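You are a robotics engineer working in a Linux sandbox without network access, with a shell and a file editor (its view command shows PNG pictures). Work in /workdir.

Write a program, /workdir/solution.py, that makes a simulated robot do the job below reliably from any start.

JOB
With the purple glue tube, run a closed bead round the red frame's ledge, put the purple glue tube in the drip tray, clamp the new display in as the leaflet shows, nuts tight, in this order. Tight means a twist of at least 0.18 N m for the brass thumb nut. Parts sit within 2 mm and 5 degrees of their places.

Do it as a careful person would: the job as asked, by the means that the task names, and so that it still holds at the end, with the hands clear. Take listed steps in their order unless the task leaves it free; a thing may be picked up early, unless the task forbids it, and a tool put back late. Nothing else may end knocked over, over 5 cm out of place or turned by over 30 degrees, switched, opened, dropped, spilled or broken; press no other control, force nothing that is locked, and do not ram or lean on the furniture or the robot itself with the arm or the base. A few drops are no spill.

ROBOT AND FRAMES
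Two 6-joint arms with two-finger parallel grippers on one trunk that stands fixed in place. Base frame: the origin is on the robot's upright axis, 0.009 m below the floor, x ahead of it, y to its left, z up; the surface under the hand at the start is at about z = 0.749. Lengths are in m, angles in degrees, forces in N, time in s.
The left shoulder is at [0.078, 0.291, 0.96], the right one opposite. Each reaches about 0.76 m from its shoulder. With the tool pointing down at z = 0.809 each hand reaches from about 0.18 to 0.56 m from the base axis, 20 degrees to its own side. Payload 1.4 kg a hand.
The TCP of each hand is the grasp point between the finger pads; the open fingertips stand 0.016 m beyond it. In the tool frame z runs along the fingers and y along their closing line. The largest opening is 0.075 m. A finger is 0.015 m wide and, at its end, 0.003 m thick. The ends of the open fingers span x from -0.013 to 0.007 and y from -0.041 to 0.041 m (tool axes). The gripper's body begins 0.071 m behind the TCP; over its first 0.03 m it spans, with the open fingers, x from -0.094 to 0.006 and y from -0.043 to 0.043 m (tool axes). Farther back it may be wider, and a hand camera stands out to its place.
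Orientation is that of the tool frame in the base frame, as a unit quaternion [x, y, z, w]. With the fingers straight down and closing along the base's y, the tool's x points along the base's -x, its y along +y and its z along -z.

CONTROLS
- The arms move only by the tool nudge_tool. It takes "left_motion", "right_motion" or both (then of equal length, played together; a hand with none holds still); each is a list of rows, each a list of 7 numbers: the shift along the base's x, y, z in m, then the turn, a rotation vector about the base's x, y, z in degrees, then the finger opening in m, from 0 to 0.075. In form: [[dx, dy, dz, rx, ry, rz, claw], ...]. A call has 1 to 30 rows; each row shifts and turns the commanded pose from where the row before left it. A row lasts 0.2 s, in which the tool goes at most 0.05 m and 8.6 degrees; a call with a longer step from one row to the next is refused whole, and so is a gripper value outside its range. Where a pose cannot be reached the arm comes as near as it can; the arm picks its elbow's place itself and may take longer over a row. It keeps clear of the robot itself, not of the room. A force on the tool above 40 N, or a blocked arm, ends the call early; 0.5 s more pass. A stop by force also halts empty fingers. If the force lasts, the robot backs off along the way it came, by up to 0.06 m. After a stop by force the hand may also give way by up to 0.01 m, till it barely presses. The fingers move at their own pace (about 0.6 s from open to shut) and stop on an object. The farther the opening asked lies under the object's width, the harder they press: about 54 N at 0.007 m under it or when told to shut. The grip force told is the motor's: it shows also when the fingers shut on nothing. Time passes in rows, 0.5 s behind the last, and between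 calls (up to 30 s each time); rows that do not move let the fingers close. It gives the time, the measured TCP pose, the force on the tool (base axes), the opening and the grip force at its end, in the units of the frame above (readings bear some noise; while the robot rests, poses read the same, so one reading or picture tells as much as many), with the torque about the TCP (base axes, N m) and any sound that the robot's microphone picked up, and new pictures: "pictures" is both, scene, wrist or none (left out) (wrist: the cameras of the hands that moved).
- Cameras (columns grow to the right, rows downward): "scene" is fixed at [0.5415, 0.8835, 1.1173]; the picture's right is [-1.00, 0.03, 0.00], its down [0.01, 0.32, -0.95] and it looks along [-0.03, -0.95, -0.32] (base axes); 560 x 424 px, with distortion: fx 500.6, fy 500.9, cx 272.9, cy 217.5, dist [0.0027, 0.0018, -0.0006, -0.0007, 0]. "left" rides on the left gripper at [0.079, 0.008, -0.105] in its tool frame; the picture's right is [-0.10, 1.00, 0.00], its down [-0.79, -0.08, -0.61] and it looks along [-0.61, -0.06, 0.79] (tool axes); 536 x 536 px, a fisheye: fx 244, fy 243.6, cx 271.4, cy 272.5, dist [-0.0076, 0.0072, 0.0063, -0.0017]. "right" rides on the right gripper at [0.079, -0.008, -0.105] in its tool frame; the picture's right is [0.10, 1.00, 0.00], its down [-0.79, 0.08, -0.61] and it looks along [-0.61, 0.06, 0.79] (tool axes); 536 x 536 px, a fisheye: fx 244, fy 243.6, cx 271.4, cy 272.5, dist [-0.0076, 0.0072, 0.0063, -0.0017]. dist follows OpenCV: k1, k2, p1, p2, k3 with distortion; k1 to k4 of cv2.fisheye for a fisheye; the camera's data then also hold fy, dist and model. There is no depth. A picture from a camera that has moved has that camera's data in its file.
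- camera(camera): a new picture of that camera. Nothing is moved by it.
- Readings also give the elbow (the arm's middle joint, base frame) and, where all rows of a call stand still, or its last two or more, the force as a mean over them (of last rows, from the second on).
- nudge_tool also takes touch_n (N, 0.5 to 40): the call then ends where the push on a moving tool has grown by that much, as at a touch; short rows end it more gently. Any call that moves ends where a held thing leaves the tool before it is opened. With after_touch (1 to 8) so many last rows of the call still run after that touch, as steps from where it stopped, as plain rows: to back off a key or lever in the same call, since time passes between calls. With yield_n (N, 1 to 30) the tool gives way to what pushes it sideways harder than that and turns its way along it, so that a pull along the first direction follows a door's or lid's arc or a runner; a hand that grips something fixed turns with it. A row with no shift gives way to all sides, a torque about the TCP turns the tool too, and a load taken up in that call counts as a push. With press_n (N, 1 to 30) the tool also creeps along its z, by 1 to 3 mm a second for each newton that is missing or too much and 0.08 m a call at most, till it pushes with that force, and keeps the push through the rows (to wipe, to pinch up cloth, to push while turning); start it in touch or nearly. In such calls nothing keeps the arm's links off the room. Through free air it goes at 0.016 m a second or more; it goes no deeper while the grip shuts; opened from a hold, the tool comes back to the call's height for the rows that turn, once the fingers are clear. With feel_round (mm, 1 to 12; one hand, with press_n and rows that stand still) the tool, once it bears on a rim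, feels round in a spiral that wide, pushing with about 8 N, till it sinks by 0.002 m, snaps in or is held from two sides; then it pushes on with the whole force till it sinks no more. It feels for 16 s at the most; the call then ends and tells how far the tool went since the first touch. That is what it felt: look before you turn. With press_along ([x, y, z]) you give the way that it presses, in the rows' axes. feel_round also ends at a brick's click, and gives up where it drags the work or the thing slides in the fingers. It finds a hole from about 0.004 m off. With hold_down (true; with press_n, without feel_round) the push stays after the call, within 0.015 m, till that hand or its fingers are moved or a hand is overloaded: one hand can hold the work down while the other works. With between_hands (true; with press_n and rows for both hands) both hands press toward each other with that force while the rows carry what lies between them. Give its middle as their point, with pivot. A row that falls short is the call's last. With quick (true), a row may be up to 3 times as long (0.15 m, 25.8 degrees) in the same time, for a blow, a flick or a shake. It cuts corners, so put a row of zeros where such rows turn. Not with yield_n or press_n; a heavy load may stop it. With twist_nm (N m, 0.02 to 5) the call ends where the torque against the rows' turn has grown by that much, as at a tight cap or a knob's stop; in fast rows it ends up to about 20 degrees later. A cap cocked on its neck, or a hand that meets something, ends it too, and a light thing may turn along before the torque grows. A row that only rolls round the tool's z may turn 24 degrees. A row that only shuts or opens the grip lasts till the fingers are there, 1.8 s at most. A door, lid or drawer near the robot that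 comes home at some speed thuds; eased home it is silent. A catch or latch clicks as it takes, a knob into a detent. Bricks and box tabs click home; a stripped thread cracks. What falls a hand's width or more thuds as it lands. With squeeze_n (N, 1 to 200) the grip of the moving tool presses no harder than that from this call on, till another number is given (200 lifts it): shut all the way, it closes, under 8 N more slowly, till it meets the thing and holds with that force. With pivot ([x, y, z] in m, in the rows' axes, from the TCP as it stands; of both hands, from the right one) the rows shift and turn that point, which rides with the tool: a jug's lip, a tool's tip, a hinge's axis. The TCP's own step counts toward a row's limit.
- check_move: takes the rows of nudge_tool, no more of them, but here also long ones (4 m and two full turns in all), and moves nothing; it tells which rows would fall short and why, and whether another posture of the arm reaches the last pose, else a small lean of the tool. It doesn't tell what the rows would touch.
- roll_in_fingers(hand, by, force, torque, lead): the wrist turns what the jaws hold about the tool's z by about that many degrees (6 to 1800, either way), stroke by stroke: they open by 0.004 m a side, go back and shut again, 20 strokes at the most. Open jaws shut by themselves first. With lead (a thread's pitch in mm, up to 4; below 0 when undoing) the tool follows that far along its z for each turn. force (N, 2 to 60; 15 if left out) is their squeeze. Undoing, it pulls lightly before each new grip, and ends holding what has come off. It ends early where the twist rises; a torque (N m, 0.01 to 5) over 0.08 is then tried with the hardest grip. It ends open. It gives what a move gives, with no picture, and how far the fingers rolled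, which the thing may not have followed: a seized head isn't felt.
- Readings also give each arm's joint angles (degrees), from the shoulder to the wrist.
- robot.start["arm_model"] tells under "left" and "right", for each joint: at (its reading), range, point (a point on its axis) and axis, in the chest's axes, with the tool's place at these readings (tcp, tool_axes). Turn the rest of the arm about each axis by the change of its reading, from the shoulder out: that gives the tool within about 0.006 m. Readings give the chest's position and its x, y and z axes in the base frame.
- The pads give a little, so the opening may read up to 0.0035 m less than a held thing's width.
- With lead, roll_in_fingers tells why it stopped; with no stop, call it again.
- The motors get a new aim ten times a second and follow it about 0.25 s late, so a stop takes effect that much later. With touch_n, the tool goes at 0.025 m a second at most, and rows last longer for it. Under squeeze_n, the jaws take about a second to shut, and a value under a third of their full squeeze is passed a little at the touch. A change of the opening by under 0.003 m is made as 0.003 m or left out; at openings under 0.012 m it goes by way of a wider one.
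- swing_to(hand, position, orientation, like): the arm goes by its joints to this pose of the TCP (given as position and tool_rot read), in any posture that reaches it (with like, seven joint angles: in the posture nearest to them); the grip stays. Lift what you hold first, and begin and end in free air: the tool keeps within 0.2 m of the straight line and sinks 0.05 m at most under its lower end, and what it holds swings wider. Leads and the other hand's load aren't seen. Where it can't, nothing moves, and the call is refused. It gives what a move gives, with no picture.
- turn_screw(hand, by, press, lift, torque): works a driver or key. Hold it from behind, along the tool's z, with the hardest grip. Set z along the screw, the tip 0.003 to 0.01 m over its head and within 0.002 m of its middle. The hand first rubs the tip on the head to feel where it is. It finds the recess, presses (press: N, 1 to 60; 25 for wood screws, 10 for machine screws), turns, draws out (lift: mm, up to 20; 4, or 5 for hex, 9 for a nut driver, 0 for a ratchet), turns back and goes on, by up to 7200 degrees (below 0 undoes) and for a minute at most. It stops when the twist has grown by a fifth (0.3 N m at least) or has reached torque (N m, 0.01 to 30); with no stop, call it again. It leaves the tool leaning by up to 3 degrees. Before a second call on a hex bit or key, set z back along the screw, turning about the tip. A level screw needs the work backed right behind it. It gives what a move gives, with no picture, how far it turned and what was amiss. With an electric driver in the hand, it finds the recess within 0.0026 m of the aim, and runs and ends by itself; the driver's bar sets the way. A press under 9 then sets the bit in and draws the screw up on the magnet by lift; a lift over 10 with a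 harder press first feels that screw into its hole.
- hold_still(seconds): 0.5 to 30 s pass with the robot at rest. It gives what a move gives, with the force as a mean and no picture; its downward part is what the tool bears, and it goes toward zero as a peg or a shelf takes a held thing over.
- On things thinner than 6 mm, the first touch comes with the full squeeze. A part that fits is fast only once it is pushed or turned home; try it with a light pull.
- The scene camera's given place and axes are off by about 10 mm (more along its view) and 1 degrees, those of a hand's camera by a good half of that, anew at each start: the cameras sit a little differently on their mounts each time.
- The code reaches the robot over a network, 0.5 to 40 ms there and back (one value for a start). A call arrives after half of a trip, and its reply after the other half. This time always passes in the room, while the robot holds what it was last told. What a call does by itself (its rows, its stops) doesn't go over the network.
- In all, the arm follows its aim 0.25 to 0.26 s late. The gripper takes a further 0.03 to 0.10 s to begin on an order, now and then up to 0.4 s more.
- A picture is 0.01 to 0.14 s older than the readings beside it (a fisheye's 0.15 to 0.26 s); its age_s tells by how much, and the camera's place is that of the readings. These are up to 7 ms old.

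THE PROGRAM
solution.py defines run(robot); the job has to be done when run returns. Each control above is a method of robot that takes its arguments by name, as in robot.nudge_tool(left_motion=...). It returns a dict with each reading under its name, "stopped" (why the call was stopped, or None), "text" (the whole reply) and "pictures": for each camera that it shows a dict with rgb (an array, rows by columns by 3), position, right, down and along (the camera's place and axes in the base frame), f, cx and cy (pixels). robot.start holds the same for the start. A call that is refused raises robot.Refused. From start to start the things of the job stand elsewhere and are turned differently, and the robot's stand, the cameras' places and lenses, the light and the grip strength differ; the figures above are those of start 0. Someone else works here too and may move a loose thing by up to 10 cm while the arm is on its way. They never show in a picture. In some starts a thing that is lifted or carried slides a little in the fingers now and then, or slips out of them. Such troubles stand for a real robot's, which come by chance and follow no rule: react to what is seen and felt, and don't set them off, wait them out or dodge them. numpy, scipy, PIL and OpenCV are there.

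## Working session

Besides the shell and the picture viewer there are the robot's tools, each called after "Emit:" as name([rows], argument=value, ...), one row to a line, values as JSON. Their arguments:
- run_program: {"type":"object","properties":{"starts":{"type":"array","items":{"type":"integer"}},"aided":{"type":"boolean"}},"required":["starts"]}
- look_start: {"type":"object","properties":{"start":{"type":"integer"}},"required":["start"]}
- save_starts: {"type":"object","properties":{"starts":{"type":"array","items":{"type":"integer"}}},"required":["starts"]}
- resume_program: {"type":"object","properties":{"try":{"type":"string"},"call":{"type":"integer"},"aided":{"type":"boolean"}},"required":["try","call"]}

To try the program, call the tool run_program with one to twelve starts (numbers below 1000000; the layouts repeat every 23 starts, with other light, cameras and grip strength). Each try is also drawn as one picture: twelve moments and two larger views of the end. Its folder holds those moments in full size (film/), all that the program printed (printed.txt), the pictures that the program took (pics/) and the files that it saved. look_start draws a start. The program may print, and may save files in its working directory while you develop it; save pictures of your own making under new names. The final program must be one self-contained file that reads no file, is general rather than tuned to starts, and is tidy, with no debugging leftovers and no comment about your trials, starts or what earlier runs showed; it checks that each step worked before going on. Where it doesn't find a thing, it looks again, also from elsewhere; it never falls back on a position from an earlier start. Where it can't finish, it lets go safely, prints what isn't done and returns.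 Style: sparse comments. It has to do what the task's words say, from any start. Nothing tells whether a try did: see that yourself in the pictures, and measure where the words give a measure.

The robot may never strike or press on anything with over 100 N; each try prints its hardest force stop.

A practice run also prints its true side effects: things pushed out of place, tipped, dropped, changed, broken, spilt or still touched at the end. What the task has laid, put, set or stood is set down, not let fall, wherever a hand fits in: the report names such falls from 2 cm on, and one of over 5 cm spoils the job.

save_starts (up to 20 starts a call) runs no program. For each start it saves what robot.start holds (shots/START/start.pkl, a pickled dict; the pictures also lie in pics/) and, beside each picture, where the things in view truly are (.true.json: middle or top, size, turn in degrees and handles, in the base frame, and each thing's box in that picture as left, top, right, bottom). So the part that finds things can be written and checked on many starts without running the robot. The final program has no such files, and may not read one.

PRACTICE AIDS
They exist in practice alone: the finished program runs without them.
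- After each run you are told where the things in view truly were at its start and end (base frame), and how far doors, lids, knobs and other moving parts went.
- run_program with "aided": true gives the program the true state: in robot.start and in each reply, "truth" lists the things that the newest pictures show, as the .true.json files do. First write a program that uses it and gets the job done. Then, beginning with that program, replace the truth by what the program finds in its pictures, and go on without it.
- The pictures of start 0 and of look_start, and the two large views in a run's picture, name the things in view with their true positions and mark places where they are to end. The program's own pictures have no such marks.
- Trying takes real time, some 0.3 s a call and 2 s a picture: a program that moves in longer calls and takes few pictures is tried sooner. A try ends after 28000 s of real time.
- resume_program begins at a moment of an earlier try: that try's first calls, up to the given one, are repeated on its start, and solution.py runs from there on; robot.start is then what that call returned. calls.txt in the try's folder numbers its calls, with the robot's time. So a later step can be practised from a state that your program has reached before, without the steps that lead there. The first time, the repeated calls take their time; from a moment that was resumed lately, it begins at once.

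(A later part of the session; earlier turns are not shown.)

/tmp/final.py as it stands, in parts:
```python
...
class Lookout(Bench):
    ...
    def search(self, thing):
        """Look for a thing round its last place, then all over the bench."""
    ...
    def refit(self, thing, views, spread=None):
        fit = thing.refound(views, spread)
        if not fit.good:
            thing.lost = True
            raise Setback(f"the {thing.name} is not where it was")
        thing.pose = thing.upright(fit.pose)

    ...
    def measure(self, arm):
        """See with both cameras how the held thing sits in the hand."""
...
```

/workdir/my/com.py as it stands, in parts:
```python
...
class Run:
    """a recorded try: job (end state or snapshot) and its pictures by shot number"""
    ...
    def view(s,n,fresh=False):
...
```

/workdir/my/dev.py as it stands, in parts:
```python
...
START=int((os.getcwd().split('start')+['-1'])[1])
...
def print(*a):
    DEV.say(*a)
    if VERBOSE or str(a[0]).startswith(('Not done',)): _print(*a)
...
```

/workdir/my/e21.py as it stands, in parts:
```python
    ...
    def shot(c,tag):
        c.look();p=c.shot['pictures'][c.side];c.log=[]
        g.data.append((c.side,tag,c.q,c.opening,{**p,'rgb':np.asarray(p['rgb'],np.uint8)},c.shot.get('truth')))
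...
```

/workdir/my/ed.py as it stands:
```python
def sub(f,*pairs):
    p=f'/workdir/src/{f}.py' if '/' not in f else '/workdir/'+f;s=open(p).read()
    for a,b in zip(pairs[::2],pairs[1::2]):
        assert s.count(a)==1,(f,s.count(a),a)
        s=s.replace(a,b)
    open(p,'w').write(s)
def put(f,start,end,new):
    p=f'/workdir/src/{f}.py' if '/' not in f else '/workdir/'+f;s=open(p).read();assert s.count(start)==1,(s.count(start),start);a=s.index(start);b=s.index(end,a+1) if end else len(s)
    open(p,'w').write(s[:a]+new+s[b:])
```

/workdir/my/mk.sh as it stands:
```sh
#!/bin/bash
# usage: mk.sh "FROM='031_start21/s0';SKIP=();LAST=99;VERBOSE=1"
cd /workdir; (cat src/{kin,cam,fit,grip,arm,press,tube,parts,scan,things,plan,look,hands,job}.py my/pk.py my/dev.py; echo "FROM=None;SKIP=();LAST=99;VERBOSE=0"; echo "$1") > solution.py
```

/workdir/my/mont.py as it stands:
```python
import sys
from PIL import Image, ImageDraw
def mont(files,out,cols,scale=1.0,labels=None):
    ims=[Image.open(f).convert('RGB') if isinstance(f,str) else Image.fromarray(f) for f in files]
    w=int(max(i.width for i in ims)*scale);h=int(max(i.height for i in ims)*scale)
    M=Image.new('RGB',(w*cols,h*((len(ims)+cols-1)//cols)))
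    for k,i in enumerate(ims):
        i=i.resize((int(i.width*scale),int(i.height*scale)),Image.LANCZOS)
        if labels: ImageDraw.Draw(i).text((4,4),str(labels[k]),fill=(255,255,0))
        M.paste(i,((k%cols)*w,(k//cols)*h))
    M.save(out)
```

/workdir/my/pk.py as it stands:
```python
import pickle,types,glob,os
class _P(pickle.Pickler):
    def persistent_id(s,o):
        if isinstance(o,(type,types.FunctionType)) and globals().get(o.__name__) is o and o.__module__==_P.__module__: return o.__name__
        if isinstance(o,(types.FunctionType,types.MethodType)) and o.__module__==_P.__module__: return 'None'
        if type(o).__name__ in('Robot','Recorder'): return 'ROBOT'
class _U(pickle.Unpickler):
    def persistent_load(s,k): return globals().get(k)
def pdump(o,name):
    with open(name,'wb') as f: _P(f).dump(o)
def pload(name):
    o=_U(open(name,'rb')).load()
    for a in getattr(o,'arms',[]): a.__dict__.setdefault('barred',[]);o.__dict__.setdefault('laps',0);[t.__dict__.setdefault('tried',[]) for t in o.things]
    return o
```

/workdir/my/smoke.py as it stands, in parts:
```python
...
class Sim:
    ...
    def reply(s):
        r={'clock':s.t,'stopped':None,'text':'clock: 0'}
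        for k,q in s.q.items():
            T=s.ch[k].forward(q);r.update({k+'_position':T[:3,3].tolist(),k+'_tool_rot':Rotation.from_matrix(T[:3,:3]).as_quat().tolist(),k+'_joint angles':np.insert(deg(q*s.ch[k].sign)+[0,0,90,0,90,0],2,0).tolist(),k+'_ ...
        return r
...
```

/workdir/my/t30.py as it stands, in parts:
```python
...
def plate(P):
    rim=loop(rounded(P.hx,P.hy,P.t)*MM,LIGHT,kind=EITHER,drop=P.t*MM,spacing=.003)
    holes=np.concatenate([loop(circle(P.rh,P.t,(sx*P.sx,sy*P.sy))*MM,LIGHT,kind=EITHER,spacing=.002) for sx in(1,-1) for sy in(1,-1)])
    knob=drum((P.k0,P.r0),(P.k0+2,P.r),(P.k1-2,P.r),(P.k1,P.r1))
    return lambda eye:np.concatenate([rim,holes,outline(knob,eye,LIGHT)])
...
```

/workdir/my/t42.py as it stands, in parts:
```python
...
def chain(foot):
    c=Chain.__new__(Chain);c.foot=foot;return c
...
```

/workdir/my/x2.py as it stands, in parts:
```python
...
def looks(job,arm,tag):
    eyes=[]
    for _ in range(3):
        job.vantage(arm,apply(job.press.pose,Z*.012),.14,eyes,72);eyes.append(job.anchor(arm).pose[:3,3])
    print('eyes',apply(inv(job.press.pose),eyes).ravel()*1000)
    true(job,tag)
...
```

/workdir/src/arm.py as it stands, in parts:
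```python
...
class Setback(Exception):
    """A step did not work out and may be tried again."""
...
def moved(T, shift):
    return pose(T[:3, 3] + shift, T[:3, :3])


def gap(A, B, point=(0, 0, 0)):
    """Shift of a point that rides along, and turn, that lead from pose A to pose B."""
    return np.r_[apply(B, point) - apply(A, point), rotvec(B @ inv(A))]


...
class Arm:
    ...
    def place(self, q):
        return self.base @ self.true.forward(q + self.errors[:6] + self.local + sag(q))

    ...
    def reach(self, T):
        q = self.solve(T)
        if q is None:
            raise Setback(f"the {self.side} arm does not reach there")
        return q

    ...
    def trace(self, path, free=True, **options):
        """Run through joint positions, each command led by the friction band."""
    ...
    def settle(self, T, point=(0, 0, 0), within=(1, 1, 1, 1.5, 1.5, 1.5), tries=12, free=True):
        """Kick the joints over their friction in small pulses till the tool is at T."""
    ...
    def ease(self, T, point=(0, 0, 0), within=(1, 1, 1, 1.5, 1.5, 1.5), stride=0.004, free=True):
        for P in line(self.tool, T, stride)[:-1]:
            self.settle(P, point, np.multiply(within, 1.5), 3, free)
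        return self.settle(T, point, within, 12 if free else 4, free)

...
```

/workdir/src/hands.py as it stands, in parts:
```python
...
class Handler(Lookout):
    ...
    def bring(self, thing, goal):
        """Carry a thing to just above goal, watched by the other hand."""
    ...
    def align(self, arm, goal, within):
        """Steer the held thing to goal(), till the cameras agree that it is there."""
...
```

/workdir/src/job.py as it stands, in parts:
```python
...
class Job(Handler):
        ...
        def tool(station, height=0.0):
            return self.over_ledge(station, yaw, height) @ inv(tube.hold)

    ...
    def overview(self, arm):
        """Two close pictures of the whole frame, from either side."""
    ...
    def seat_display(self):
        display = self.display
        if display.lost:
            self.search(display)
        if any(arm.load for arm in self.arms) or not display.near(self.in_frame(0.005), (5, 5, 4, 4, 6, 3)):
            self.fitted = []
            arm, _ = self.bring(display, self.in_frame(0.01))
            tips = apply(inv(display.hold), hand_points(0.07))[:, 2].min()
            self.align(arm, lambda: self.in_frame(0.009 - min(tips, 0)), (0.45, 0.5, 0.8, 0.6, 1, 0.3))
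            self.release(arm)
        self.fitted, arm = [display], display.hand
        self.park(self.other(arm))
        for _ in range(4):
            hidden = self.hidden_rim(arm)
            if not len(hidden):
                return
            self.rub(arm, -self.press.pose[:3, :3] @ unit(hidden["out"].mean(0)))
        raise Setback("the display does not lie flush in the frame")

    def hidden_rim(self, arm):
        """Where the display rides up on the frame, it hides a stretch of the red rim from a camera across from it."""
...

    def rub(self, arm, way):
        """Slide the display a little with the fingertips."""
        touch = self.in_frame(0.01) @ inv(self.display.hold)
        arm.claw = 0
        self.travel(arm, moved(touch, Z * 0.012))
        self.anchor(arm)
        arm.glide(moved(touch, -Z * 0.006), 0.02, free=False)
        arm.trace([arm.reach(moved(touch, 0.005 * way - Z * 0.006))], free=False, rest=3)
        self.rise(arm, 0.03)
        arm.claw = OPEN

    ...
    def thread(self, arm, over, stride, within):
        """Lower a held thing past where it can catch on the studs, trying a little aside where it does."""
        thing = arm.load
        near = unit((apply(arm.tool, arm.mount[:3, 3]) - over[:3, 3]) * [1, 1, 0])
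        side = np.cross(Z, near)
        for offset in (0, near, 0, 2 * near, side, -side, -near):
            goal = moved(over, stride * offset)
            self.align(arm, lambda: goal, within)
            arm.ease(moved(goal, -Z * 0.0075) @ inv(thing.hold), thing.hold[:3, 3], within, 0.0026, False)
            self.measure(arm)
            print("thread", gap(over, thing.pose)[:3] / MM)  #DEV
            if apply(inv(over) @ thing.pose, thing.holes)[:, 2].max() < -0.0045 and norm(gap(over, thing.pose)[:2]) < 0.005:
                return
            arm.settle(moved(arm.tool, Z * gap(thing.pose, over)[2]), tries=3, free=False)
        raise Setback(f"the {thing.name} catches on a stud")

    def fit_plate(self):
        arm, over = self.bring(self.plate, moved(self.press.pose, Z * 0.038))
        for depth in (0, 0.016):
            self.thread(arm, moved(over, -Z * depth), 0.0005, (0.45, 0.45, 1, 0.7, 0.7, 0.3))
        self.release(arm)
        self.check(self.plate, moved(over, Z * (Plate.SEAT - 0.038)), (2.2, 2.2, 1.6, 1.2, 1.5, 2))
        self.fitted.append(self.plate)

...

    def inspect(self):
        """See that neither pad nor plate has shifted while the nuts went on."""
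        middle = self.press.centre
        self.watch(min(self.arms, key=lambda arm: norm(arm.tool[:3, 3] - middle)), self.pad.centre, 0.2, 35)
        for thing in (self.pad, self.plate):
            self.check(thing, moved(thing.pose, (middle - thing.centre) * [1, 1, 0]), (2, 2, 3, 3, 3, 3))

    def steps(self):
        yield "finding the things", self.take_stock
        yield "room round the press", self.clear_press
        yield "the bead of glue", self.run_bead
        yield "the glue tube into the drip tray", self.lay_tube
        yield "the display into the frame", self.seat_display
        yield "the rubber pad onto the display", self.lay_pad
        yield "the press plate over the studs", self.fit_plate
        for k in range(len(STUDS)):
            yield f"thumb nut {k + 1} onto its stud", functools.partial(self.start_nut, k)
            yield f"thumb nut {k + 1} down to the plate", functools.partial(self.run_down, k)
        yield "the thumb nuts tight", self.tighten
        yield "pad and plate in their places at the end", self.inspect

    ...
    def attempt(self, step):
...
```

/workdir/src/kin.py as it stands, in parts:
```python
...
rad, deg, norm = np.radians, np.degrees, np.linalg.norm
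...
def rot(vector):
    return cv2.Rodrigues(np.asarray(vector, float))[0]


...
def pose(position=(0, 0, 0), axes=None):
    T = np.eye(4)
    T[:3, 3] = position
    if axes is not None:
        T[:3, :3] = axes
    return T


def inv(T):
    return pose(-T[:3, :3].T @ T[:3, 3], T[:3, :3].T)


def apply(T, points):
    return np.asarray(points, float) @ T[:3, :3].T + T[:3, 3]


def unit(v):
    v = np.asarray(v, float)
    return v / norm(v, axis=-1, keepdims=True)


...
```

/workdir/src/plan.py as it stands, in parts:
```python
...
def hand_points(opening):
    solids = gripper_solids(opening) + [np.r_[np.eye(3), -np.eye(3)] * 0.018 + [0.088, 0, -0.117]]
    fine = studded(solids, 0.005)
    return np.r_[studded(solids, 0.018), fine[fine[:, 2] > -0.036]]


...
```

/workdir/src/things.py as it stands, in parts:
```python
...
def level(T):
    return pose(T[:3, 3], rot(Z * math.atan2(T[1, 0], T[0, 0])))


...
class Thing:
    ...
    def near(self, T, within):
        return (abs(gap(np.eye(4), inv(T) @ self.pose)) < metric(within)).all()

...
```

```bash
cd /workdir && for s in 056_start144 056_start151 054_start127; do echo $s; awk '/== step 5/{f=1;next} /== step 6/{f=0} f' runs/$s/detail.txt | grep -E "thread|Setback|bring|choose|check" | sed -E 's/ +/ /g; s/(rubber|press) //; s/thread //; s/\[ /[/' | tr '\n' ' ' | cut -c1-1100; echo; done
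```

```text
056_start144
[253] choose plate right cost 0.4 q [5. 43. 4. 39. 6. -29.] tilt 7 b 0.0 u 0.0 s 0 [256] bring cost 0.0 [53. 51. -21. 55. 0. -75.] [266] [0.4 -0.8 -7. ] [276] [0.5 0.7 -2.9] [282] [0.6 0.7 -3.2] [290] [0.3 1.1 -3.6] [298] [0.9 -0.6 -3.3] [308] [0.5 0.9 -3.3] [312] [0.7 -0.8 -3.4] [320] [0.6 1.4 -3. ] [320] Setback: the plate catches on a stud. [320] choose plate right cost 0.0 q False tilt 2 b 4.1 u 0.0 s 0 [320] bring cost 0.0 [54. 51. -22. 56. -0. -74.] [338] [-0.1 0.9 -6. ] [350] [1. -0.6 -3.4] [362] Setback: the plate does not come to rest over its place. [362] choose plate right cost 0.0 q False tilt 1 b 3.0 u 0.0 s 0 [362] bring cost 0.0 [54. 51. -22. 56. 0. -74.] [378] Setback: the plate does not come to rest over its place. [378] choose plate right cost 0.0 q False tilt 0 b 0.1 u 0.0 s 0 [378] bring cost 0.0 [53. 51. -22. 56. 0. -74.] [390] [-0.2 1.5 -5.7] [398] [0.3 0.7 -5.6] [400] check plate [-0.2 -0.5 0.6 0.1 -0.2 0.1] 

056_start151
[270] choose plate right cost 1.7 q [21. 63. -28. 22. -29. 32.] tilt 45 b 0.0 u 0.0 s 0 [273] bring cost 0.0 [35. 58. -28. 24. 29. -31.] [287] [-0. -0.1 -7. ] [293] [0.9 0.1 -3.5] [297] [0.8 0.2 -4.3] [307] [1.1 0.7 -3.4] [311] [0.8 -0.3 -3.6] [321] [0.9 -0.1 -2.9] [327] [-0.4 0.2 -3.7] [335] [0.9 0.2 -3.2] [335] Setback: the plate catches on a stud. [335] choose plate right cost 0.0 q False tilt 46 b 6.5 u 0.0 s 0 [335] bring cost 0.0 [35. 58. -28. 23. 29. -32.] [343] [0.9 0.7 -2.6] [351] [0.6 -0.1 -4.8] [355] [2.9 2.5 -2.2] [361] [0.7 -0.2 -2.3] [365] [1.9 0.9 -1.7] [369] [0.6 0.8 -2.5] [373] [2.9 3.5 -1.9] [373] Setback: the plate catches on a stud. [373] choose plate right cost 0.0 q False tilt 52 b 0.5 u 0.0 s 0 [373] bring cost 0.0 [34. 56. -20. 13. 33. -32.] [383] [0.3 -0. -7.1] [395] Setback: the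 plate does not come to rest over its place. [395] choose plate right cost 0.0 q False tilt 51 b 1.7 u 0.0 s 0 [395] bring cost 0.0 [34. 56. -21. 14. 34. -32.] [405] [0.1 -0.1 -7.5] [411] [0.6 -0.2 -3.4] [415] [0.9 0.1 -3.3] [421] [0.2 -0.2 -3.8] [425] [-0.4 -2.4 -5.7] [427] check pla

054_start127
[256] choose plate right cost 1.7 q [17. 61. -27. 21. -27. 37.] tilt 40 b 0.0 u 0.1 s 0 [259] bring cost 0.1 [31. 57. -29. 33. 39. -50.] [267] [0.8 0.2 -2.9] [273] [0.4 -0.5 -6.1] [279] [0.6 0.2 -3.2] [287] [0.6 -0.6 -4.2] [291] [0.9 0.1 -2.5] [303] [1. 0.4 -1.5] [307] [1. 0.5 -2.8] [315] [1.1 0.4 1.2] [321] [0.6 0.5 2.6] [321] Setback: the plate catches on a stud. [321] choose plate right cost 0.1 q False tilt 45 b 0.6 u 0.1 s 0 [321] bring cost 0.1 [32. 56. -29. 33. 38. -48.] [335] [0.1 -0.1 -8. ] [339] [0.2 -0.4 -5.9] [341] check plate [-0.4 -0.5 1.1 0.1 0.3 0.1] 
```

```bash
cd /workdir && cat > my/th.py <<'E'
import re,glob,sys,numpy as np
np.set_printoptions(precision=1,suppress=True,linewidth=200)
num=lambda s:np.array(s.split(),float)
rows=[]
for d in sorted(sum((glob.glob(f'runs/{k}_*') for k in sys.argv[1:]),[])):
    L=open(d+'/detail.txt').read().splitlines();M=[];seq=''
    for l in L:
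        m=re.search(r'measure\d* press plate.* at \[([^\]]*)\].*ERR \[([^\]]*)\]',l)
        if m: M.append((num(m[1]),num(m[2])))
        elif 'measure' in l: M=[]
        if ' thread ' in l and len(M)>1:
            (a,ea),(b,eb)=M[-2:];st=1 if a[2]>30 else 2;dz=b[2]-(38 if st==1 else 22);ok=dz<-4.9
            rows.append((d[5:],st,ok,a,ea,b,eb));seq+=('a' if st==1 else 'b').upper() if ok else ('a' if st==1 else 'b')
    print(d[14:],int(d[14:])%23,seq,end=' | ')
print()
w=lambda y:(y+90)%180-90
if __name__=='__main__':
  for ok in (False,True):
    R=[r for r in rows if r[1]==2 and r[2]==ok]
    print(ok,len(R))
    A=np.array([[*(r[3][:3]-r[4]),*r[3][3:5],w(r[3][5]),*(r[5][:3]-r[6]),*r[5][3:5],w(r[5][5]),*r[5][:3]] for r in R])
    for p in (10,50,90): print(p,np.percentile(A,p,axis=0))
E
python my/th.py 047 052 054 056; grep -n "STUD\|PIN" src/press.py src/parts.py | cut -c1-170; sed -n '/^def stud_edges/,/^$/p' src/press.py; sed -n '/^def plate_edges/,/^$/p' src/parts.py
```

```text
69 0 AB | 70 1 AbB | 72 3 AB | 73 4 AbB | 75 6 AbB | 76 7 AB | 77 8 AbB | 78 9 AAbB | 79 10 AB | 81 12 AB | 85 16 AB | 87 18  | 103 11 AB | 105 13 AB | 106 14 AB | 107 15 aaaAB | 109 17  | 111 19 AB | 112 20 AbB | 113 21 AbbB | 114 22 AB | 92 0 AB | 94 2 AB | 97 5 AB | 117 2 AB | 118 3 aAB | 120 5 AB | 123 8 AB | 127 12 aAbbbbbbbAB | 130 15  | 131 16 AB | 132 17 AB | 133 18 ABBBB | 134 19 AB | 136 21 AbbbB | 137 22 AbB | 138 0 AbB | 139 1 AB | 142 4 AB | 144 6 AbbbbbbbAbAB | 145 7 AB | 147 9 AB | 148 10 AB | 149 11 aAbB | 151 13 AbbbbbbbaaaaaaaAAbbbB | 152 14 AB | 153 15 AB | 158 20 AB | 
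False 39
10 [-0.2 -1.1 20.8 -0.9 -0.6 -0.1  0.7 -0.9 17.8 -0.6 -0.5 -0.1  0.4 -0.5 18.1]
50 [ 0.7  0.  21.8 -0.2  0.1  0.   0.9  1.  18.8 -0.1  0.   0.   0.8  0.5 18.7]
90 [ 0.9  1.1 22.8  0.7  0.7  0.1  1.8  1.2 19.8  0.7  0.6  0.2  1.   1.1 19.3]
True 48
10 [-0.2 -0.9 21.5 -0.8 -0.8 -0.1 -0.1 -0.9 15.8 -0.5 -0.7 -0.1 -0.2 -0.7 15.4]
50 [ 0.   0.  21.8 -0.2 -0.   0.   0.8  0.1 15.8 -0.1  0.1  0.   0.6  0.2 15.9]
90 [ 1.   1.  22.8  0.5  0.6  0.1  1.   1.1 16.8  0.5  0.4  0.2  0.8  0.8 16.5]
src/press.py:7:STUDS = np.array([[x, y, 0.035] for x, y in ((0.05, 0.066), (-0.05, -0.066), (0.05, -0.066), (-0.05, 0.066))])
src/press.py:8:PIN = np.r_[circle(2.95, -32, count=16), circle(2.95, -1, count=16), circle(2.1, 0, count=16)] * MM
src/press.py:28:    shank, tip = (outline(PIN + stud, eye, LIGHT, kind=EITHER, spacing=spacing) for spacing in (0.002, 0.0006))
src/parts.py:20:                              *(loop(circle(0.00386, 0.008, stud), LIGHT, kind=EITHER) for stud in STUDS)])
def stud_edges(eye, stud):
    shank, tip = (outline(PIN + stud, eye, LIGHT, kind=EITHER, spacing=spacing) for spacing in (0.002, 0.0006))
    return np.concatenate([shank[shank["at"][:, 2] > 0.005], tip[tip["at"][:, 2] > 0.025]])
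def plate_edges(eye):
    return np.concatenate([SHEET_EDGES, outline(KNOB, eye, LIGHT)])
```

```bash
cd /workdir && for s in 056_start152 056_start138; do echo $s; awk '/== step 3/{f=1;next} /== step 4/{f=0} f' runs/$s/detail.txt | grep -E "align|Setback|bring|choose|rim|refit|measure" | sed -E 's/ +/ /g; s/\[ /[/g; s/ col \[[^]]*\]//; s/ d \[[^]]*\]//; s/display //; s/True //' | awk '/rim/&&!g{g=1;for(i=NR-5;i<NR;i++)print a[i]} {a[NR]=$0} g||/choose|bring/' | sed -E 's/(rim [0-9]+) \[[^]]*\] \[([0-9]+ [0-9]+ [0-9]+)?[^]]*( [0-9]+ [0-9]+ [0-9]+)\].*/\1 \2..\3/' | cut -c1-110; done
```

```text
056_start152
[231] choose right cost 2.1 q [55. 63. -34. 40. 7. -18.] tilt 20 b 0.0 u 1.0 s 0
[234] bring cost 1.0 [26. 37. 13. 27. 17. -58.]
[236] measure2 262 0.88 at [-0.5 -2.4 25.7 0.7 -0. 0.2] ERR [-0.8 -0.4 -0.8]
[238] measure4 200 0.76 at [-1.3 -0.7 14.9 0.1 0.1 0.6] ERR [-0.3 -0.5 -0.6]
[240] measure6 200 0.77 at [0. 0.4 9.9 0. -0.1 0.3] ERR [-1. 0.3 -0.6]
[240] align [-0.5 0.2 1.1 0. 0.1 0.1]
[242] refit 270 0.82 at [-0.2 0.7 5.6 0.5 0.3 0.2] ERR [-0.2 0.7 -0.9]
[242] rim 111 0 1 2.. 114 123 124
[245] refit 276 0.84 at [-0.2 0.5 5.7 0.4 0.2 0.2] ERR [-0.2 0.5 -0.8]
[245] rim 111 0 1 2.. 118 123 124
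[248] refit 268 0.82 at [-0.1 0.8 5.9 0.5 -0. 0.1] ERR [-1.1 0.7 -0.6]
[248] rim 109 0 1 2.. 118 123 124
[251] refit 274 0.84 at [-0.2 0.8 5.7 0.4 0.1 0.1] ERR [-1.2 0.7 -0.8]
[251] rim 111 0 1 2.. 118 123 124
[252] Setback: the does not lie flush in the frame.
[254] refit 267 0.79 at [-0.4 0.4 6. 0.4 -0.2 0.1] ERR [-1.4 0.3 -0.5]
[254] rim 121 [0. 0. 0. 2.2 3.5] [0 3 4 5 6 7 8 9 10 11 12 13 14 15 16 17 18 98 99 100 101 102 103 104 105 106
[257] refit 263 0.80 at [-0.2 0.8 5.8 0.4 -0. 0.1] ERR [-1.2 0.6 -0.7]
[257] rim 111 0 1 2.. 118 123 124
[260] refit 269 0.82 at [-0.2 0.6 5.8 0.4 0. 0.1] ERR [-1.2 0.5 -0.7]
[260] rim 110 0 1 2.. 118 123 124
[263] refit 287 0.89 at [-0.1 0.3 5.8 0.4 0.2 0.2] ERR [-0.1 0.3 -0.7]
[263] rim 110 0 1 2.. 118 123 124
[264] Setback: the does not lie flush in the frame.
[266] refit 293 0.86 at [-0.4 -0.3 5.2 0.3 0.3 0.1] ERR [-0.4 -0.3 -0.3]
[266] rim 122 [1.2 1.5 2.1 4. 4.9] [] [87.6 24.4 196.1 -66.2 6.1 132.9]
056_start138
[239] choose left cost 1.7 q [15. 52. -7. 48. -8. -66.] tilt 8 b 0.0 u 0.9 s 0
[242] bring cost 1.0 [-18. 55. -17. 47. -11. -103.]
[258] choose left cost 0.9 q False tilt 13 b 72.3 u 0.9 s 0
[258] bring cost 0.9 [-17. 57. -20. 51. -15. -101.]
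[266] measure4 189 0.72 at [-1.4 -0.1 9.6 -0. -1.3 0. ] ERR [0.6 -0.9 -0.9]
[266] align [1. 1.7 0.5 0.2 1.4 -0.8]
[268] measure6 142 0.54 False at [-1.6 0.7 10.2 0.1 -1.1 -0.2] ERR [0.6 -1. -1.3]
[268] align [1.2 -0.1 -0.2 -0.1 1.2 -0.1]
[270] refit 257 0.76 at [-0.4 0.8 6.6 0.1 0.4 -1.3] ERR [0.7 -0.1 0.1]
[270] rim 125 [0. 0. 0. 1.2 2.6] [0 2 5 6 7 8 9 10 11 12 13 14 15 16 17 18 19 30 31 32 33 51 52 53 54 55 56 58
[273] refit 259 0.76 at [0.8 -0.6 5.7 0.1 -0.5 -1.3] ERR [0.8 -0.6 0.2]
[273] rim 125 [0. 0. 0. 1.9 3.4] [0 10 79 80 81 84 85 86 87 89 90 91 92 93 94 95 96 97 98 99 100 101 102 103 1
[276] refit 271 0.80 at [0.4 -0.7 5.6 0.1 -0.4 -1.1] ERR [0.4 -0.7 0.1]
[276] rim 125 0 9 10.. 122 123 124
[279] refit 263 0.77 at [0.1 -0.9 5.6 0.2 -0.4 -0.8] ERR [0. -0.9 0.1]
[279] rim 125 0 10 11.. 122 123 124
[280] Setback: the does not lie flush in the frame.
[282] refit 260 0.76 at [0.4 -0.9 5.7 -0. -0.5 -0.9] ERR [0.4 -0.9 0.2]
[282] rim 122 [0. 0. 0. 1.6 3.3] [77 78 79 80 81 85 86 87 88 89 90 91 92 93 94 95 96 97 98 99 100 101 102 103 
[285] refit 298 0.88 at [-0.5 -0.8 5.1 0.1 0. -0. ] ERR [0.5 -0.7 0.6]
[285] rim 125 29 30 31.. 33 34 35
```

```bash
cd /workdir && cat > my/rb.py <<'E'
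# rb.py RUN shot...: lowest fingertip point (press frame) in the calls after each shot
import sys,re; sys.path.insert(0,'my')
from com import *
r=Run(sys.argv[1])
for n0 in map(int,sys.argv[2:]):
    a,l0=r.looks[n0];v=r.view(n0);fix=v.tool@inv(a.place(v.q));on=False;out=[]
    for l in a.log:
        if isinstance(l[0],str): on=l[4]==n0;continue
        if on:
            T=inv(r.job.press.pose)@fix@a.place(l[3]);P=apply(T,hand_points(round(l[2][a.side+'_opening'],3)));p=P[P[:,2].argmin()]*1000
            out.append('%s F%s'%(p.round(1),','.join('%.0f'%f for f in l[2][a.side+'_contact_force'])))
    print(n0,' | '.join(out[:2]))
E
python my/rb.py 056_start152 243 246 249 252 255 258 261 264; python my/rb.py 056_start138 271 274 277 280 283; for d in runs/05[246]_* runs/047_*; do echo -n "$(grep -c '] rim' $d/detail.txt) "; done
```

```text
243 [-2.  -3.5  6.4] F-0,-0,5 | [-1.5 -3.6  7.6] F3,2,1
246 [-2.7 -2.1  6.4] F-0,0,5 | [-2.2 -2.3  7.3] F3,2,4
249 [-1.4 -1.5  6.4] F-1,0,3 | [-0.9 -1.9  7.4] F3,1,1
252 [-2.6 -3.   6.4] F-1,-0,4 | [-2.2 -3.2  7.5] F3,2,0
255 [-1.3 -3.7  6.6] F-0,-1,4 | [-1.1 -3.5  7.7] F3,1,2
258 [-2.8 -2.3  6.4] F-1,0,3 | [-2.8 -2.4  7.3] F1,2,3
261 [-2.8 -2.9  6.7] F-0,-0,3 | [-2.2 -2.6  7.7] F3,2,1
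264 [-1.3 -2.9  5.8] F-0,0,4 | [-0.9 -3.2  6.7] F3,2,0
271 [-2.   4.9  8.7] F-3,2,3 | [-0.8  2.6  9.6] F4,0,0
274 [0.7 4.3 8. ] F-1,1,2 | [1.  4.  9.7] F5,-1,1
277 [1.2 4.2 8.2] F1,-0,4 | [1.  3.8 9.5] F5,-0,1
280 [1.7 4.  8.7] F-5,2,1 | [2.3 3.9 9.7] F6,0,0
283 [1.9 3.4 8.2] F1,-1,2 | [-0.4  2.2  8.5] F5,-1,0
1 1 1 1 0 1 1 1 1 2 1 1 1 1 1 1 2 0 1 1 1 1 1 1 6 1 2 1 1 1 1 2 2 9 1 2 2 1 1 1 1 2 1 1 3 2 1 0 
```

```bash
cd /workdir && python - <<'E'
import sys; sys.path.insert(0,'my')
from ed import *
sub('job','''        for _ in range(4):
            hidden = self.hidden_rim(arm)
''','''        for stroke in (0.009, 0.014, 0.02, 0.02):
            hidden = self.hidden_rim(arm)
''','''self.rub(arm, -self.press.pose[:3, :3] @ unit(hidden["out"].mean(0)))''','''self.rub(arm, -stroke * self.press.pose[:3, :3] @ unit(hidden["out"].mean(0)))''',
'def rub(self, arm, way):','def rub(self, arm, stroke):','0.005 * way - Z * 0.006','stroke - Z * 0.006')
put('job','    def inspect(self):','    def steps(self):','''    def inspect(self):
        """See that neither pad nor plate has shifted while the nuts went on."""
        middle = self.press.centre
        views = self.overview(min(self.arms, key=lambda arm: norm(arm.chain.foot - middle)))
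        # The rubber looks pale through the plate.
        self.pad.tinge, self.pad.sure = 0.03, 0.35
        for thing in (self.pad, self.plate):
            goal = thing.pose = moved(level(thing.pose), (middle - thing.centre) * [1, 1, 0])
            self.refit(thing, views, (3, 3, 0.3, 0.1, 0.1, 3))
            if not thing.near(goal, (2, 2, 2, 3, 3, 3)):
                raise Setback(f"the {thing.name} has shifted")

''')
E
cat > /tmp/exp.py <<'E'
FROM=f'056_start{START}/s5'
def EXP(job):
    self=job;plate=job.plate;within=(0.45, 0.45, 1, 0.7, 0.7, 0.3)
    arm, over = self.bring(self.plate, moved(self.press.pose, Z * 0.038))
    self.thread(arm, over, 0.0005, within)
    over=moved(over,-Z*.016);seat=moved(over,-Z*.0075)
    st=lambda:(gap(seat,plate.pose)[:3]*1e3).round(1)
    for n in range(12):
      try:
        o=rot(Z*n*2.4)@X*.0018
        arm.settle(moved(over,o)@inv(plate.hold),plate.hold[:3,3],(1,1,1,1,1,1),6,False)
        arm.ease(moved(seat,o)@inv(plate.hold), plate.hold[:3, 3], within, 0.0026, False)
        self.measure(arm);out=[st()]
        for k in range(6):
            off=gap(plate.pose,seat)[:3]
            if off[2]>-.003: break
            arm.trace([arm.reach(moved(seat,.007*unit(off*[1,1,0]))@inv(plate.hold))],free=False,rest=3)
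            F=np.round(arm.reply[arm.side+'_contact_force']).astype(int)
            self.measure(arm);out+=['F',F,st()]
        print('WR',*out)
        arm.settle(moved(arm.tool, Z * gap(plate.pose, over)[2]), tries=3, free=False)
      except Setback as e: print('WR',e)
E
my/mk.sh "$(cat /tmp/exp.py)"; grep -n "1396.1\|1396.0" runs/056_start151/calls.txt | cut -c1-100; grep -n "1218.9" runs/056_start144/calls.txt | cut -c1-100;  grep -n " 995.5" runs/056_start152/calls.txt | cut -c1-100; head -3 runs/056_start152/calls.txt | cut -c1-200
```

```text
1254:1254 1396.1 s hold_still
1255:1255 1396.1 s camera
1396:1396 1576.2 s hold_still
1106:1106 1218.9 s hold_still
1107:1107 1218.9 s camera
939:939 995.5 s hold_still
1 4.2 s nudge_tool
2 6.5 s nudge_tool
3 8.2 s nudge_tool
```

```bash
cd /workdir; ls runs | tail -2; tail -5 solution.py; sed -n 938,942p runs/056_start152/calls.txt
```

```text
056_start153
056_start158
            F=np.round(arm.reply[arm.side+'_contact_force']).astype(int)
            self.measure(arm);out+=['F',F,st()]
        print('WR',*out)
        arm.settle(moved(arm.tool, Z * gap(plate.pose, over)[2]), tries=3, free=False)
      except Setback as e: print('WR',e)
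938 994.5 s hold_still
939 995.5 s hold_still
940 995.6 s camera
941 999.9 s nudge_tool
942 1000.9 s hold_still
```

Emit:
resume_program(try="056_start151", call=1255, aided=true)

```text
start 151: the program ran to its end; ended at 1989 s after 476 calls; force stops 0; side effects: dp plate is still touched; picture: runs/057_start151/film.png
truly, at the start (base frame, m): purple glue tube middle [0.671, 0.014, 0.83], turned 4.0 degrees; red frame middle [0.502, 0.101, 0.757], turned 175.0 degrees; drip top [0.672, 0.196, 0.745], turned -78.0 degrees; new display middle [0.413, 0.349, 0.754], turned 174.0 degrees; rubber press pad middle [0.518, 0.337, 0.758], turned -96.0 degrees; clear press plate middle [0.629, -0.138, 0.771], turned -12.0 degrees; brass thumb nut middle [0.396, -0.276, 0.748], turned -32.0 degrees; brass thumb nut middle [0.371, 0.129, 0.748], turned -88.0 degrees; brass thumb nut middle [0.351, -0.133, 0.748], turned -141.0 degrees; brass thumb nut middle [0.506, -0.047, 0.754], turned -110.0 degrees; clamp rest middle [0.547, -0.123, 0.747], turned -95.0 degrees; teal mister middle [0.489, -0.365, 0.795], turned -95.0 degrees; display rest middle [0.463, 0.343, 0.747], turned -96.0 degrees; cleaning caddy middle [0.362, -0.434, 0.758], turned -95.0 degrees; yellow lens brush middle [0.471, -0.444, 0.793], turned -95.0 degrees; blue swab tube middle [0.59, -0.359, 0.782], turned -95.0 degrees
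truly, at the end (base frame, m): purple glue tube middle [0.665, 0.197, 0.756], turned 4.0 degrees; red frame middle [0.503, 0.1, 0.757], turned 175.0 degrees; drip top [0.672, 0.196, 0.745], turned -78.0 degrees; new display middle [0.502, 0.101, 0.759], turned 175.0 degrees; rubber press pad middle [0.503, 0.102, 0.764], turned -95.0 degrees; clear press plate middle [0.502, 0.101, 0.79], turned 84.0 degrees; brass thumb nut middle [0.396, -0.276, 0.748], turned -32.0 degrees; brass thumb nut middle [0.371, 0.129, 0.748], turned -88.0 degrees; brass thumb nut middle [0.351, -0.133, 0.748], turned -141.0 degrees; brass thumb nut middle [0.506, -0.047, 0.754], turned -110.0 degrees; glue stand middle [0.671, 0.014, 0.772], turned -86.0 degrees; drip tray middle [0.672, 0.196, 0.75], turned -78.0 degrees; clamp rest middle [0.547, -0.123, 0.747], turned -95.0 degrees; display rest middle [0.463, 0.343, 0.747], turned -96.0 degrees; leaflet middle [0.867, 0.156, 0.874], turned -95.0 degrees
 pics 363 cpu 102
```

```bash
cd /workdir && grep -E "WR|thread" runs/057_start151/detail.txt | sed -E 's/ +/ /g; s/\[ /[/g'
```

```text
[281] thread [1.5 1. -2.6]
[285] thread [-0.5 -0.6 -7.9]
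[289] WR [0.8 0.2 4. ] F [7 3 -2] [-1.2 -0.9 1.5]
[295] WR [-0.6 0.6 3.8] F [-8 -3 -2] [0.6 -2. 4.4] F [-6 -5 -1] [-0.3 -0.1 1.7]
[297] WR [0.4 -0.3 1.1]
[309] WR [0.7 0.1 3.1] F [6 3 -1] [-0.4 0.2 4.3] F [-8 -4 -2] [0.8 0.1 4.4] F [5 2 0] [-0.7 0.7 4.4] F [-8 -3 -1] [0.6 -2. 4.4] F [-4 -7 -1] [0.5 -0.2 1.7]
[311] WR [-0.8 0.5 1.4]
[313] WR [0.7 -0.5 1.4]
[327] WR [1. -0.2 4.3] F [6 2 0] [0.5 -0.5 4.4] F [-5 -7 1] [0.2 -0.7 4.6] F [-8 -9 1] [0.4 -0.8 4.7] F [1 -5 3] [0.3 -0.9 4.5] F [1 -4 2] [0.6 -0.7 3.9] F [2 -4 3] [0.6 -0.6 4. ]
[329] WR [-0.7 -1.4 1.6]
[343] WR [0.6 -0.4 3.9] F [6 0 -1] [0.4 -0.4 4.5] F [-1 -4 0] [0.3 -0.7 4.5] F [-7 -6 1] [-0.1 -0.8 4.6] F [-7 -8 0] [-0. -0.9 4.4] F [-7 -9 2] [-0.1 -0.8 4. ] F [-8 -9 1] [0.1 -0.8 4. ]
[347] WR [-1.1 -0.1 3.8] F [-10 -6 0] [0.8 -0.3 1.7]
[349] WR [0.7 -1.5 1.3]
[363] WR [1. -0.4 4.4] F [6 1 0] [0.4 -0.8 4. ] F [-6 -7 0] [0.3 -1.1 4.7] F [-8 -10 1] [0.3 -1.2 4.9] F [-9 -10 2] [0.3 -1.1 4.9] F [-8 -9 1] [0.2 -1. 4.8] F [-10 -11 2] [0.1 -1. 4.9]
```

```bash
cd /workdir && python - <<'E'
import sys; sys.path.insert(0,'my')
from ed import *
sub('job','''        for depth in (0, 0.016):
            self.thread(arm, moved(over, -Z * depth), 0.0005, (0.45, 0.45, 1, 0.7, 0.7, 0.3))
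''','''        self.thread(arm, over, 0.0008, (0.45, 0.45, 1, 0.7, 0.7, 0.3))
        self.thread(arm, moved(over, -Z * 0.016), 0.0013, (0.7, 0.7, 1, 0.7, 0.7, 0.3))
''','''for offset in (0, near, 0, 2 * near, side, -side, -near):''','''for offset in (0, near, 0, side, -side, 1.6 * near, -near):''')
E
cat > /tmp/exp.py <<'E'
FROM=f'056_start{START}/s3'
def EXP(job):
    n=int(os.getcwd().split('/')[-1][:3])%3
    off=[pose(Y*.0012),pose(-Y*.0015),pose(X*.0005,rot(Z*rad(1.3)))][n];align=Job.align
    Job.align=lambda s,arm,goal,within:align(s,arm,lambda:goal()@off,within)
    job.attempt(job.seat_display)
E
my/mk.sh "$(cat /tmp/exp.py)"; python - <<'E'
import re,glob
from collections import Counter
c=Counter()
for d in sorted(glob.glob('/workdir/runs/05[246]_*')):
    t=open(d+'/detail.txt').read()
    for k in (7,9,11,13):
        m=re.search(rf'== step {k-1} .*?== step {k} ',t,re.S)
        if m: c[m[0].count('] thread')]+=1
print(sorted(c.items()))
E
```

```text
[(0, 40), (1, 76), (2, 13), (3, 1), (4, 2)]
```

Emit:
resume_program(try="056_start152", call=940, aided=true)

```text
start 152: the program ran to its end; ended at 1114 s after 83 calls; force stops 0; side effects: none; picture: runs/058_start152/film.png
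truly, at the start (base frame, m): purple glue tube middle [0.525, -0.152, 0.828], turned -45.0 degrees; red frame middle [0.427, -0.11, 0.754], turned 173.0 degrees; drip top [0.596, 0.018, 0.743], turned -97.0 degrees; new display middle [0.371, 0.141, 0.752], turned 162.0 degrees; rubber press pad middle [0.471, 0.109, 0.756], turned -108.0 degrees; clear press plate middle [0.531, -0.372, 0.765], turned 100.0 degrees; brass thumb nut middle [0.418, -0.514, 0.746], turned 50.0 degrees; brass thumb nut middle [0.334, -0.207, 0.746], turned 5.0 degrees; brass thumb nut middle [0.293, -0.021, 0.746], turned 101.0 degrees; brass thumb nut middle [0.357, -0.034, 0.746], turned -142.0 degrees; clamp rest middle [0.392, -0.355, 0.745], turned -94.0 degrees; display rest middle [0.419, 0.126, 0.745], turned -108.0 degrees; glue stand middle [0.525, -0.152, 0.77], turned -136.0 degrees; teal mister middle [0.403, -0.576, 0.793], turned -97.0 degrees; blue swab tube middle [0.504, -0.572, 0.78], turned -97.0 degrees; yellow lens brush middle [0.383, -0.654, 0.791], turned -97.0 degrees
truly, at the end (base frame, m): purple glue tube middle [0.598, 0.012, 0.754], turned 3.0 degrees; red frame middle [0.428, -0.11, 0.755], turned 173.0 degrees; drip top [0.596, 0.018, 0.743], turned -97.0 degrees; new display middle [0.428, -0.109, 0.757], turned 173.0 degrees; rubber press pad middle [0.471, 0.109, 0.756], turned -108.0 degrees; clear press plate middle [0.531, -0.372, 0.765], turned 100.0 degrees; brass thumb nut middle [0.418, -0.514, 0.746], turned 50.0 degrees; brass thumb nut middle [0.334, -0.207, 0.746], turned 5.0 degrees; brass thumb nut middle [0.293, -0.021, 0.746], turned 101.0 degrees; brass thumb nut middle [0.357, -0.034, 0.746], turned -142.0 degrees; glue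 stand middle [0.525, -0.152, 0.77], turned -136.0 degrees; drip tray middle [0.596, 0.018, 0.748], turned -97.0 degrees; display rest middle [0.419, 0.126, 0.745], turned -108.0 degrees; clamp rest middle [0.392, -0.355, 0.745], turned -94.0 degrees; leaflet middle [0.794, -0.057, 0.871], turned -94.0 degrees; blue port board middle [0.546, 0.408, 0.754], turned -97.0 degrees
 pics 249 cpu 10
```

Emit:
resume_program(try="056_start152", call=940, aided=true)

```text
start 152: the program ran to its end; ended at 1100 s after 69 calls; force stops 0; side effects: none; picture: runs/059_start152/film.png
truly, at the start (base frame, m): purple glue tube middle [0.525, -0.152, 0.828], turned -45.0 degrees; red frame middle [0.427, -0.11, 0.754], turned 173.0 degrees; drip top [0.596, 0.018, 0.743], turned -97.0 degrees; new display middle [0.371, 0.141, 0.752], turned 162.0 degrees; rubber press pad middle [0.471, 0.109, 0.756], turned -108.0 degrees; clear press plate middle [0.531, -0.372, 0.765], turned 100.0 degrees; brass thumb nut middle [0.418, -0.514, 0.746], turned 50.0 degrees; brass thumb nut middle [0.334, -0.207, 0.746], turned 5.0 degrees; brass thumb nut middle [0.293, -0.021, 0.746], turned 101.0 degrees; brass thumb nut middle [0.357, -0.034, 0.746], turned -142.0 degrees; clamp rest middle [0.392, -0.355, 0.745], turned -94.0 degrees; display rest middle [0.419, 0.126, 0.745], turned -108.0 degrees; glue stand middle [0.525, -0.152, 0.77], turned -136.0 degrees; teal mister middle [0.403, -0.576, 0.793], turned -97.0 degrees; blue swab tube middle [0.504, -0.572, 0.78], turned -97.0 degrees; yellow lens brush middle [0.383, -0.654, 0.791], turned -97.0 degrees
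truly, at the end (base frame, m): purple glue tube middle [0.598, 0.012, 0.754], turned 3.0 degrees; red frame middle [0.427, -0.11, 0.755], turned 173.0 degrees; drip top [0.596, 0.018, 0.743], turned -97.0 degrees; new display middle [0.427, -0.11, 0.757], turned 173.0 degrees; rubber press pad middle [0.471, 0.109, 0.756], turned -108.0 degrees; clear press plate middle [0.531, -0.372, 0.765], turned 100.0 degrees; brass thumb nut middle [0.418, -0.514, 0.746], turned 50.0 degrees; brass thumb nut middle [0.334, -0.207, 0.746], turned 5.0 degrees; brass thumb nut middle [0.293, -0.021, 0.746], turned 101.0 degrees; brass thumb nut middle [0.357, -0.034, 0.746], turned -142.0 degrees; glue stand middle [0.525, -0.152, 0.77], turned -136.0 degrees; drip tray middle [0.596, 0.018, 0.748], turned -97.0 degrees; display rest middle [0.419, 0.126, 0.745], turned -108.0 degrees; clamp rest middle [0.392, -0.355, 0.745], turned -94.0 degrees; leaflet middle [0.794, -0.057, 0.871], turned -94.0 degrees; blue port board middle [0.546, 0.408, 0.754], turned -97.0 degrees
 pics 245 cpu 7
```

Emit:
resume_program(try="056_start152", call=940, aided=true)

```text
start 152: the program ran to its end; ended at 1107 s after 76 calls; force stops 0; side effects: none; picture: runs/060_start152/film.png
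truly, at the start (base frame, m): purple glue tube middle [0.525, -0.152, 0.828], turned -45.0 degrees; red frame middle [0.427, -0.11, 0.754], turned 173.0 degrees; drip top [0.596, 0.018, 0.743], turned -97.0 degrees; new display middle [0.371, 0.141, 0.752], turned 162.0 degrees; rubber press pad middle [0.471, 0.109, 0.756], turned -108.0 degrees; clear press plate middle [0.531, -0.372, 0.765], turned 100.0 degrees; brass thumb nut middle [0.418, -0.514, 0.746], turned 50.0 degrees; brass thumb nut middle [0.334, -0.207, 0.746], turned 5.0 degrees; brass thumb nut middle [0.293, -0.021, 0.746], turned 101.0 degrees; brass thumb nut middle [0.357, -0.034, 0.746], turned -142.0 degrees; clamp rest middle [0.392, -0.355, 0.745], turned -94.0 degrees; display rest middle [0.419, 0.126, 0.745], turned -108.0 degrees; glue stand middle [0.525, -0.152, 0.77], turned -136.0 degrees; teal mister middle [0.403, -0.576, 0.793], turned -97.0 degrees; blue swab tube middle [0.504, -0.572, 0.78], turned -97.0 degrees; yellow lens brush middle [0.383, -0.654, 0.791], turned -97.0 degrees
truly, at the end (base frame, m): purple glue tube middle [0.598, 0.012, 0.754], turned 3.0 degrees; red frame middle [0.427, -0.111, 0.755], turned 173.0 degrees; drip top [0.596, 0.018, 0.743], turned -97.0 degrees; new display middle [0.427, -0.111, 0.757], turned 173.0 degrees; rubber press pad middle [0.471, 0.109, 0.756], turned -108.0 degrees; clear press plate middle [0.531, -0.372, 0.765], turned 100.0 degrees; brass thumb nut middle [0.418, -0.514, 0.746], turned 50.0 degrees; brass thumb nut middle [0.334, -0.207, 0.746], turned 5.0 degrees; brass thumb nut middle [0.293, -0.021, 0.746], turned 101.0 degrees; brass thumb nut middle [0.357, -0.034, 0.746], turned -142.0 degrees; glue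 stand middle [0.525, -0.152, 0.77], turned -136.0 degrees; drip tray middle [0.596, 0.018, 0.748], turned -97.0 degrees; display rest middle [0.419, 0.126, 0.745], turned -108.0 degrees; clamp rest middle [0.392, -0.355, 0.745], turned -94.0 degrees; leaflet middle [0.794, -0.057, 0.871], turned -94.0 degrees; blue port board middle [0.546, 0.408, 0.754], turned -97.0 degrees
 pics 247 cpu 8
```

```bash
cd /workdir && for s in 058 059 060; do echo $s; grep -E "Setback|rim|refit|frame" runs/${s}_start152/detail.txt | tail -6 | sed -E 's/ +/ /g; s/\[ /[/g; s/ col \[[^]]*\]//; s/ d \[[^]]*\]//; s/display //; s/True //' | cut -c1-100; done; python my/rb.py 058_start152 247; python my/rb.py 059_start152 243; python my/rb.py 060_start152 245
```

```text
058
[246] frame 202 0.85 [-0.1 -0.1 -0. ]
[246] refit 261 0.80 at [-0.1 -1.6 6.2 -0.3 0.2 -0.1] ERR [-0.2 -0.6 -0.3]
[246] rim 113 [0. 0. 0.1 2.5 3.6] [65 66 67 68 69 70 71 72 73 74 75 76 77 78 79 80 81 82 83 84 85] [
[249] frame 237 1.00 [0.2 0.4 -0. ]
[249] refit 275 0.84 at [0.2 0.6 5.3 0.1 0.4 -0.1] ERR [-0.7 -0.6 -0.2]
[249] rim 111 [0.9 1.3 1.7 3.5 4.5] [] [72.4 20.4 163.9 -72.6 5.4 164. ]
059
[242] frame 204 0.85 [0.1 0.1 -0.1]
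[242] refit 235 0.72 at [0.6 0.1 5.6 0.4 -0.4 -0. ] ERR [-0.4 -0.1 -0.9]
[242] rim 111 [0. 0. 0. 3.3 4.3] [0 1 83 84 93 94 95 96 97 98 99 100 101 102 103 104 105 106 107 108
[245] frame 238 1.00 [0.1 0.1 -0.2]
[245] refit 289 0.89 at [0.1 0.2 5.4 0. 0.1 -0. ] ERR [0.1 0.2 -0.1]
[245] rim 109 [1.1 1.5 1.9 3.4 4.4] [] [73.6 20.6 164. -73.7 6.2 164. ]
060
[244] frame 196 0.82 [-0.4 -0.1 0.2]
[244] refit 254 0.78 at [-0.4 1.8 5.6 0.6 0.5 0.6] ERR [-0.3 0.8 -0.9]
[244] rim 112 [0. 0. 0. 2.1 3.2] [1 2 3 4 5 6 7 8 9 10 11 12 13 14 15 16 17 18 19 20 21 22 23 24 26 
[247] frame 239 1.00 [-0.2 -0.2 0.2]
[247] refit 260 0.79 at [-0.2 -1.1 5.1 0.2 0.3 0.2] ERR [-0.3 -0.1 -0.4]
[247] rim 110 [0.9 1.6 2.2 3.6 4.8] [] [73.3 21.2 165.9 -72.6 6. 164.1]
247 [-1.6 -0.7  7.7] F0,0,5 | [0.8 7.5 7. ] F-3,-2,2
243 [-1.3 -1.9  7.6] F0,-0,4 | [-4.5 -0.4  7.8] F3,0,1
245 [-2.  -2.2  6.7] F-1,-0,3 | [  2.9 -10.6   6.1] F-4,-0,1
```

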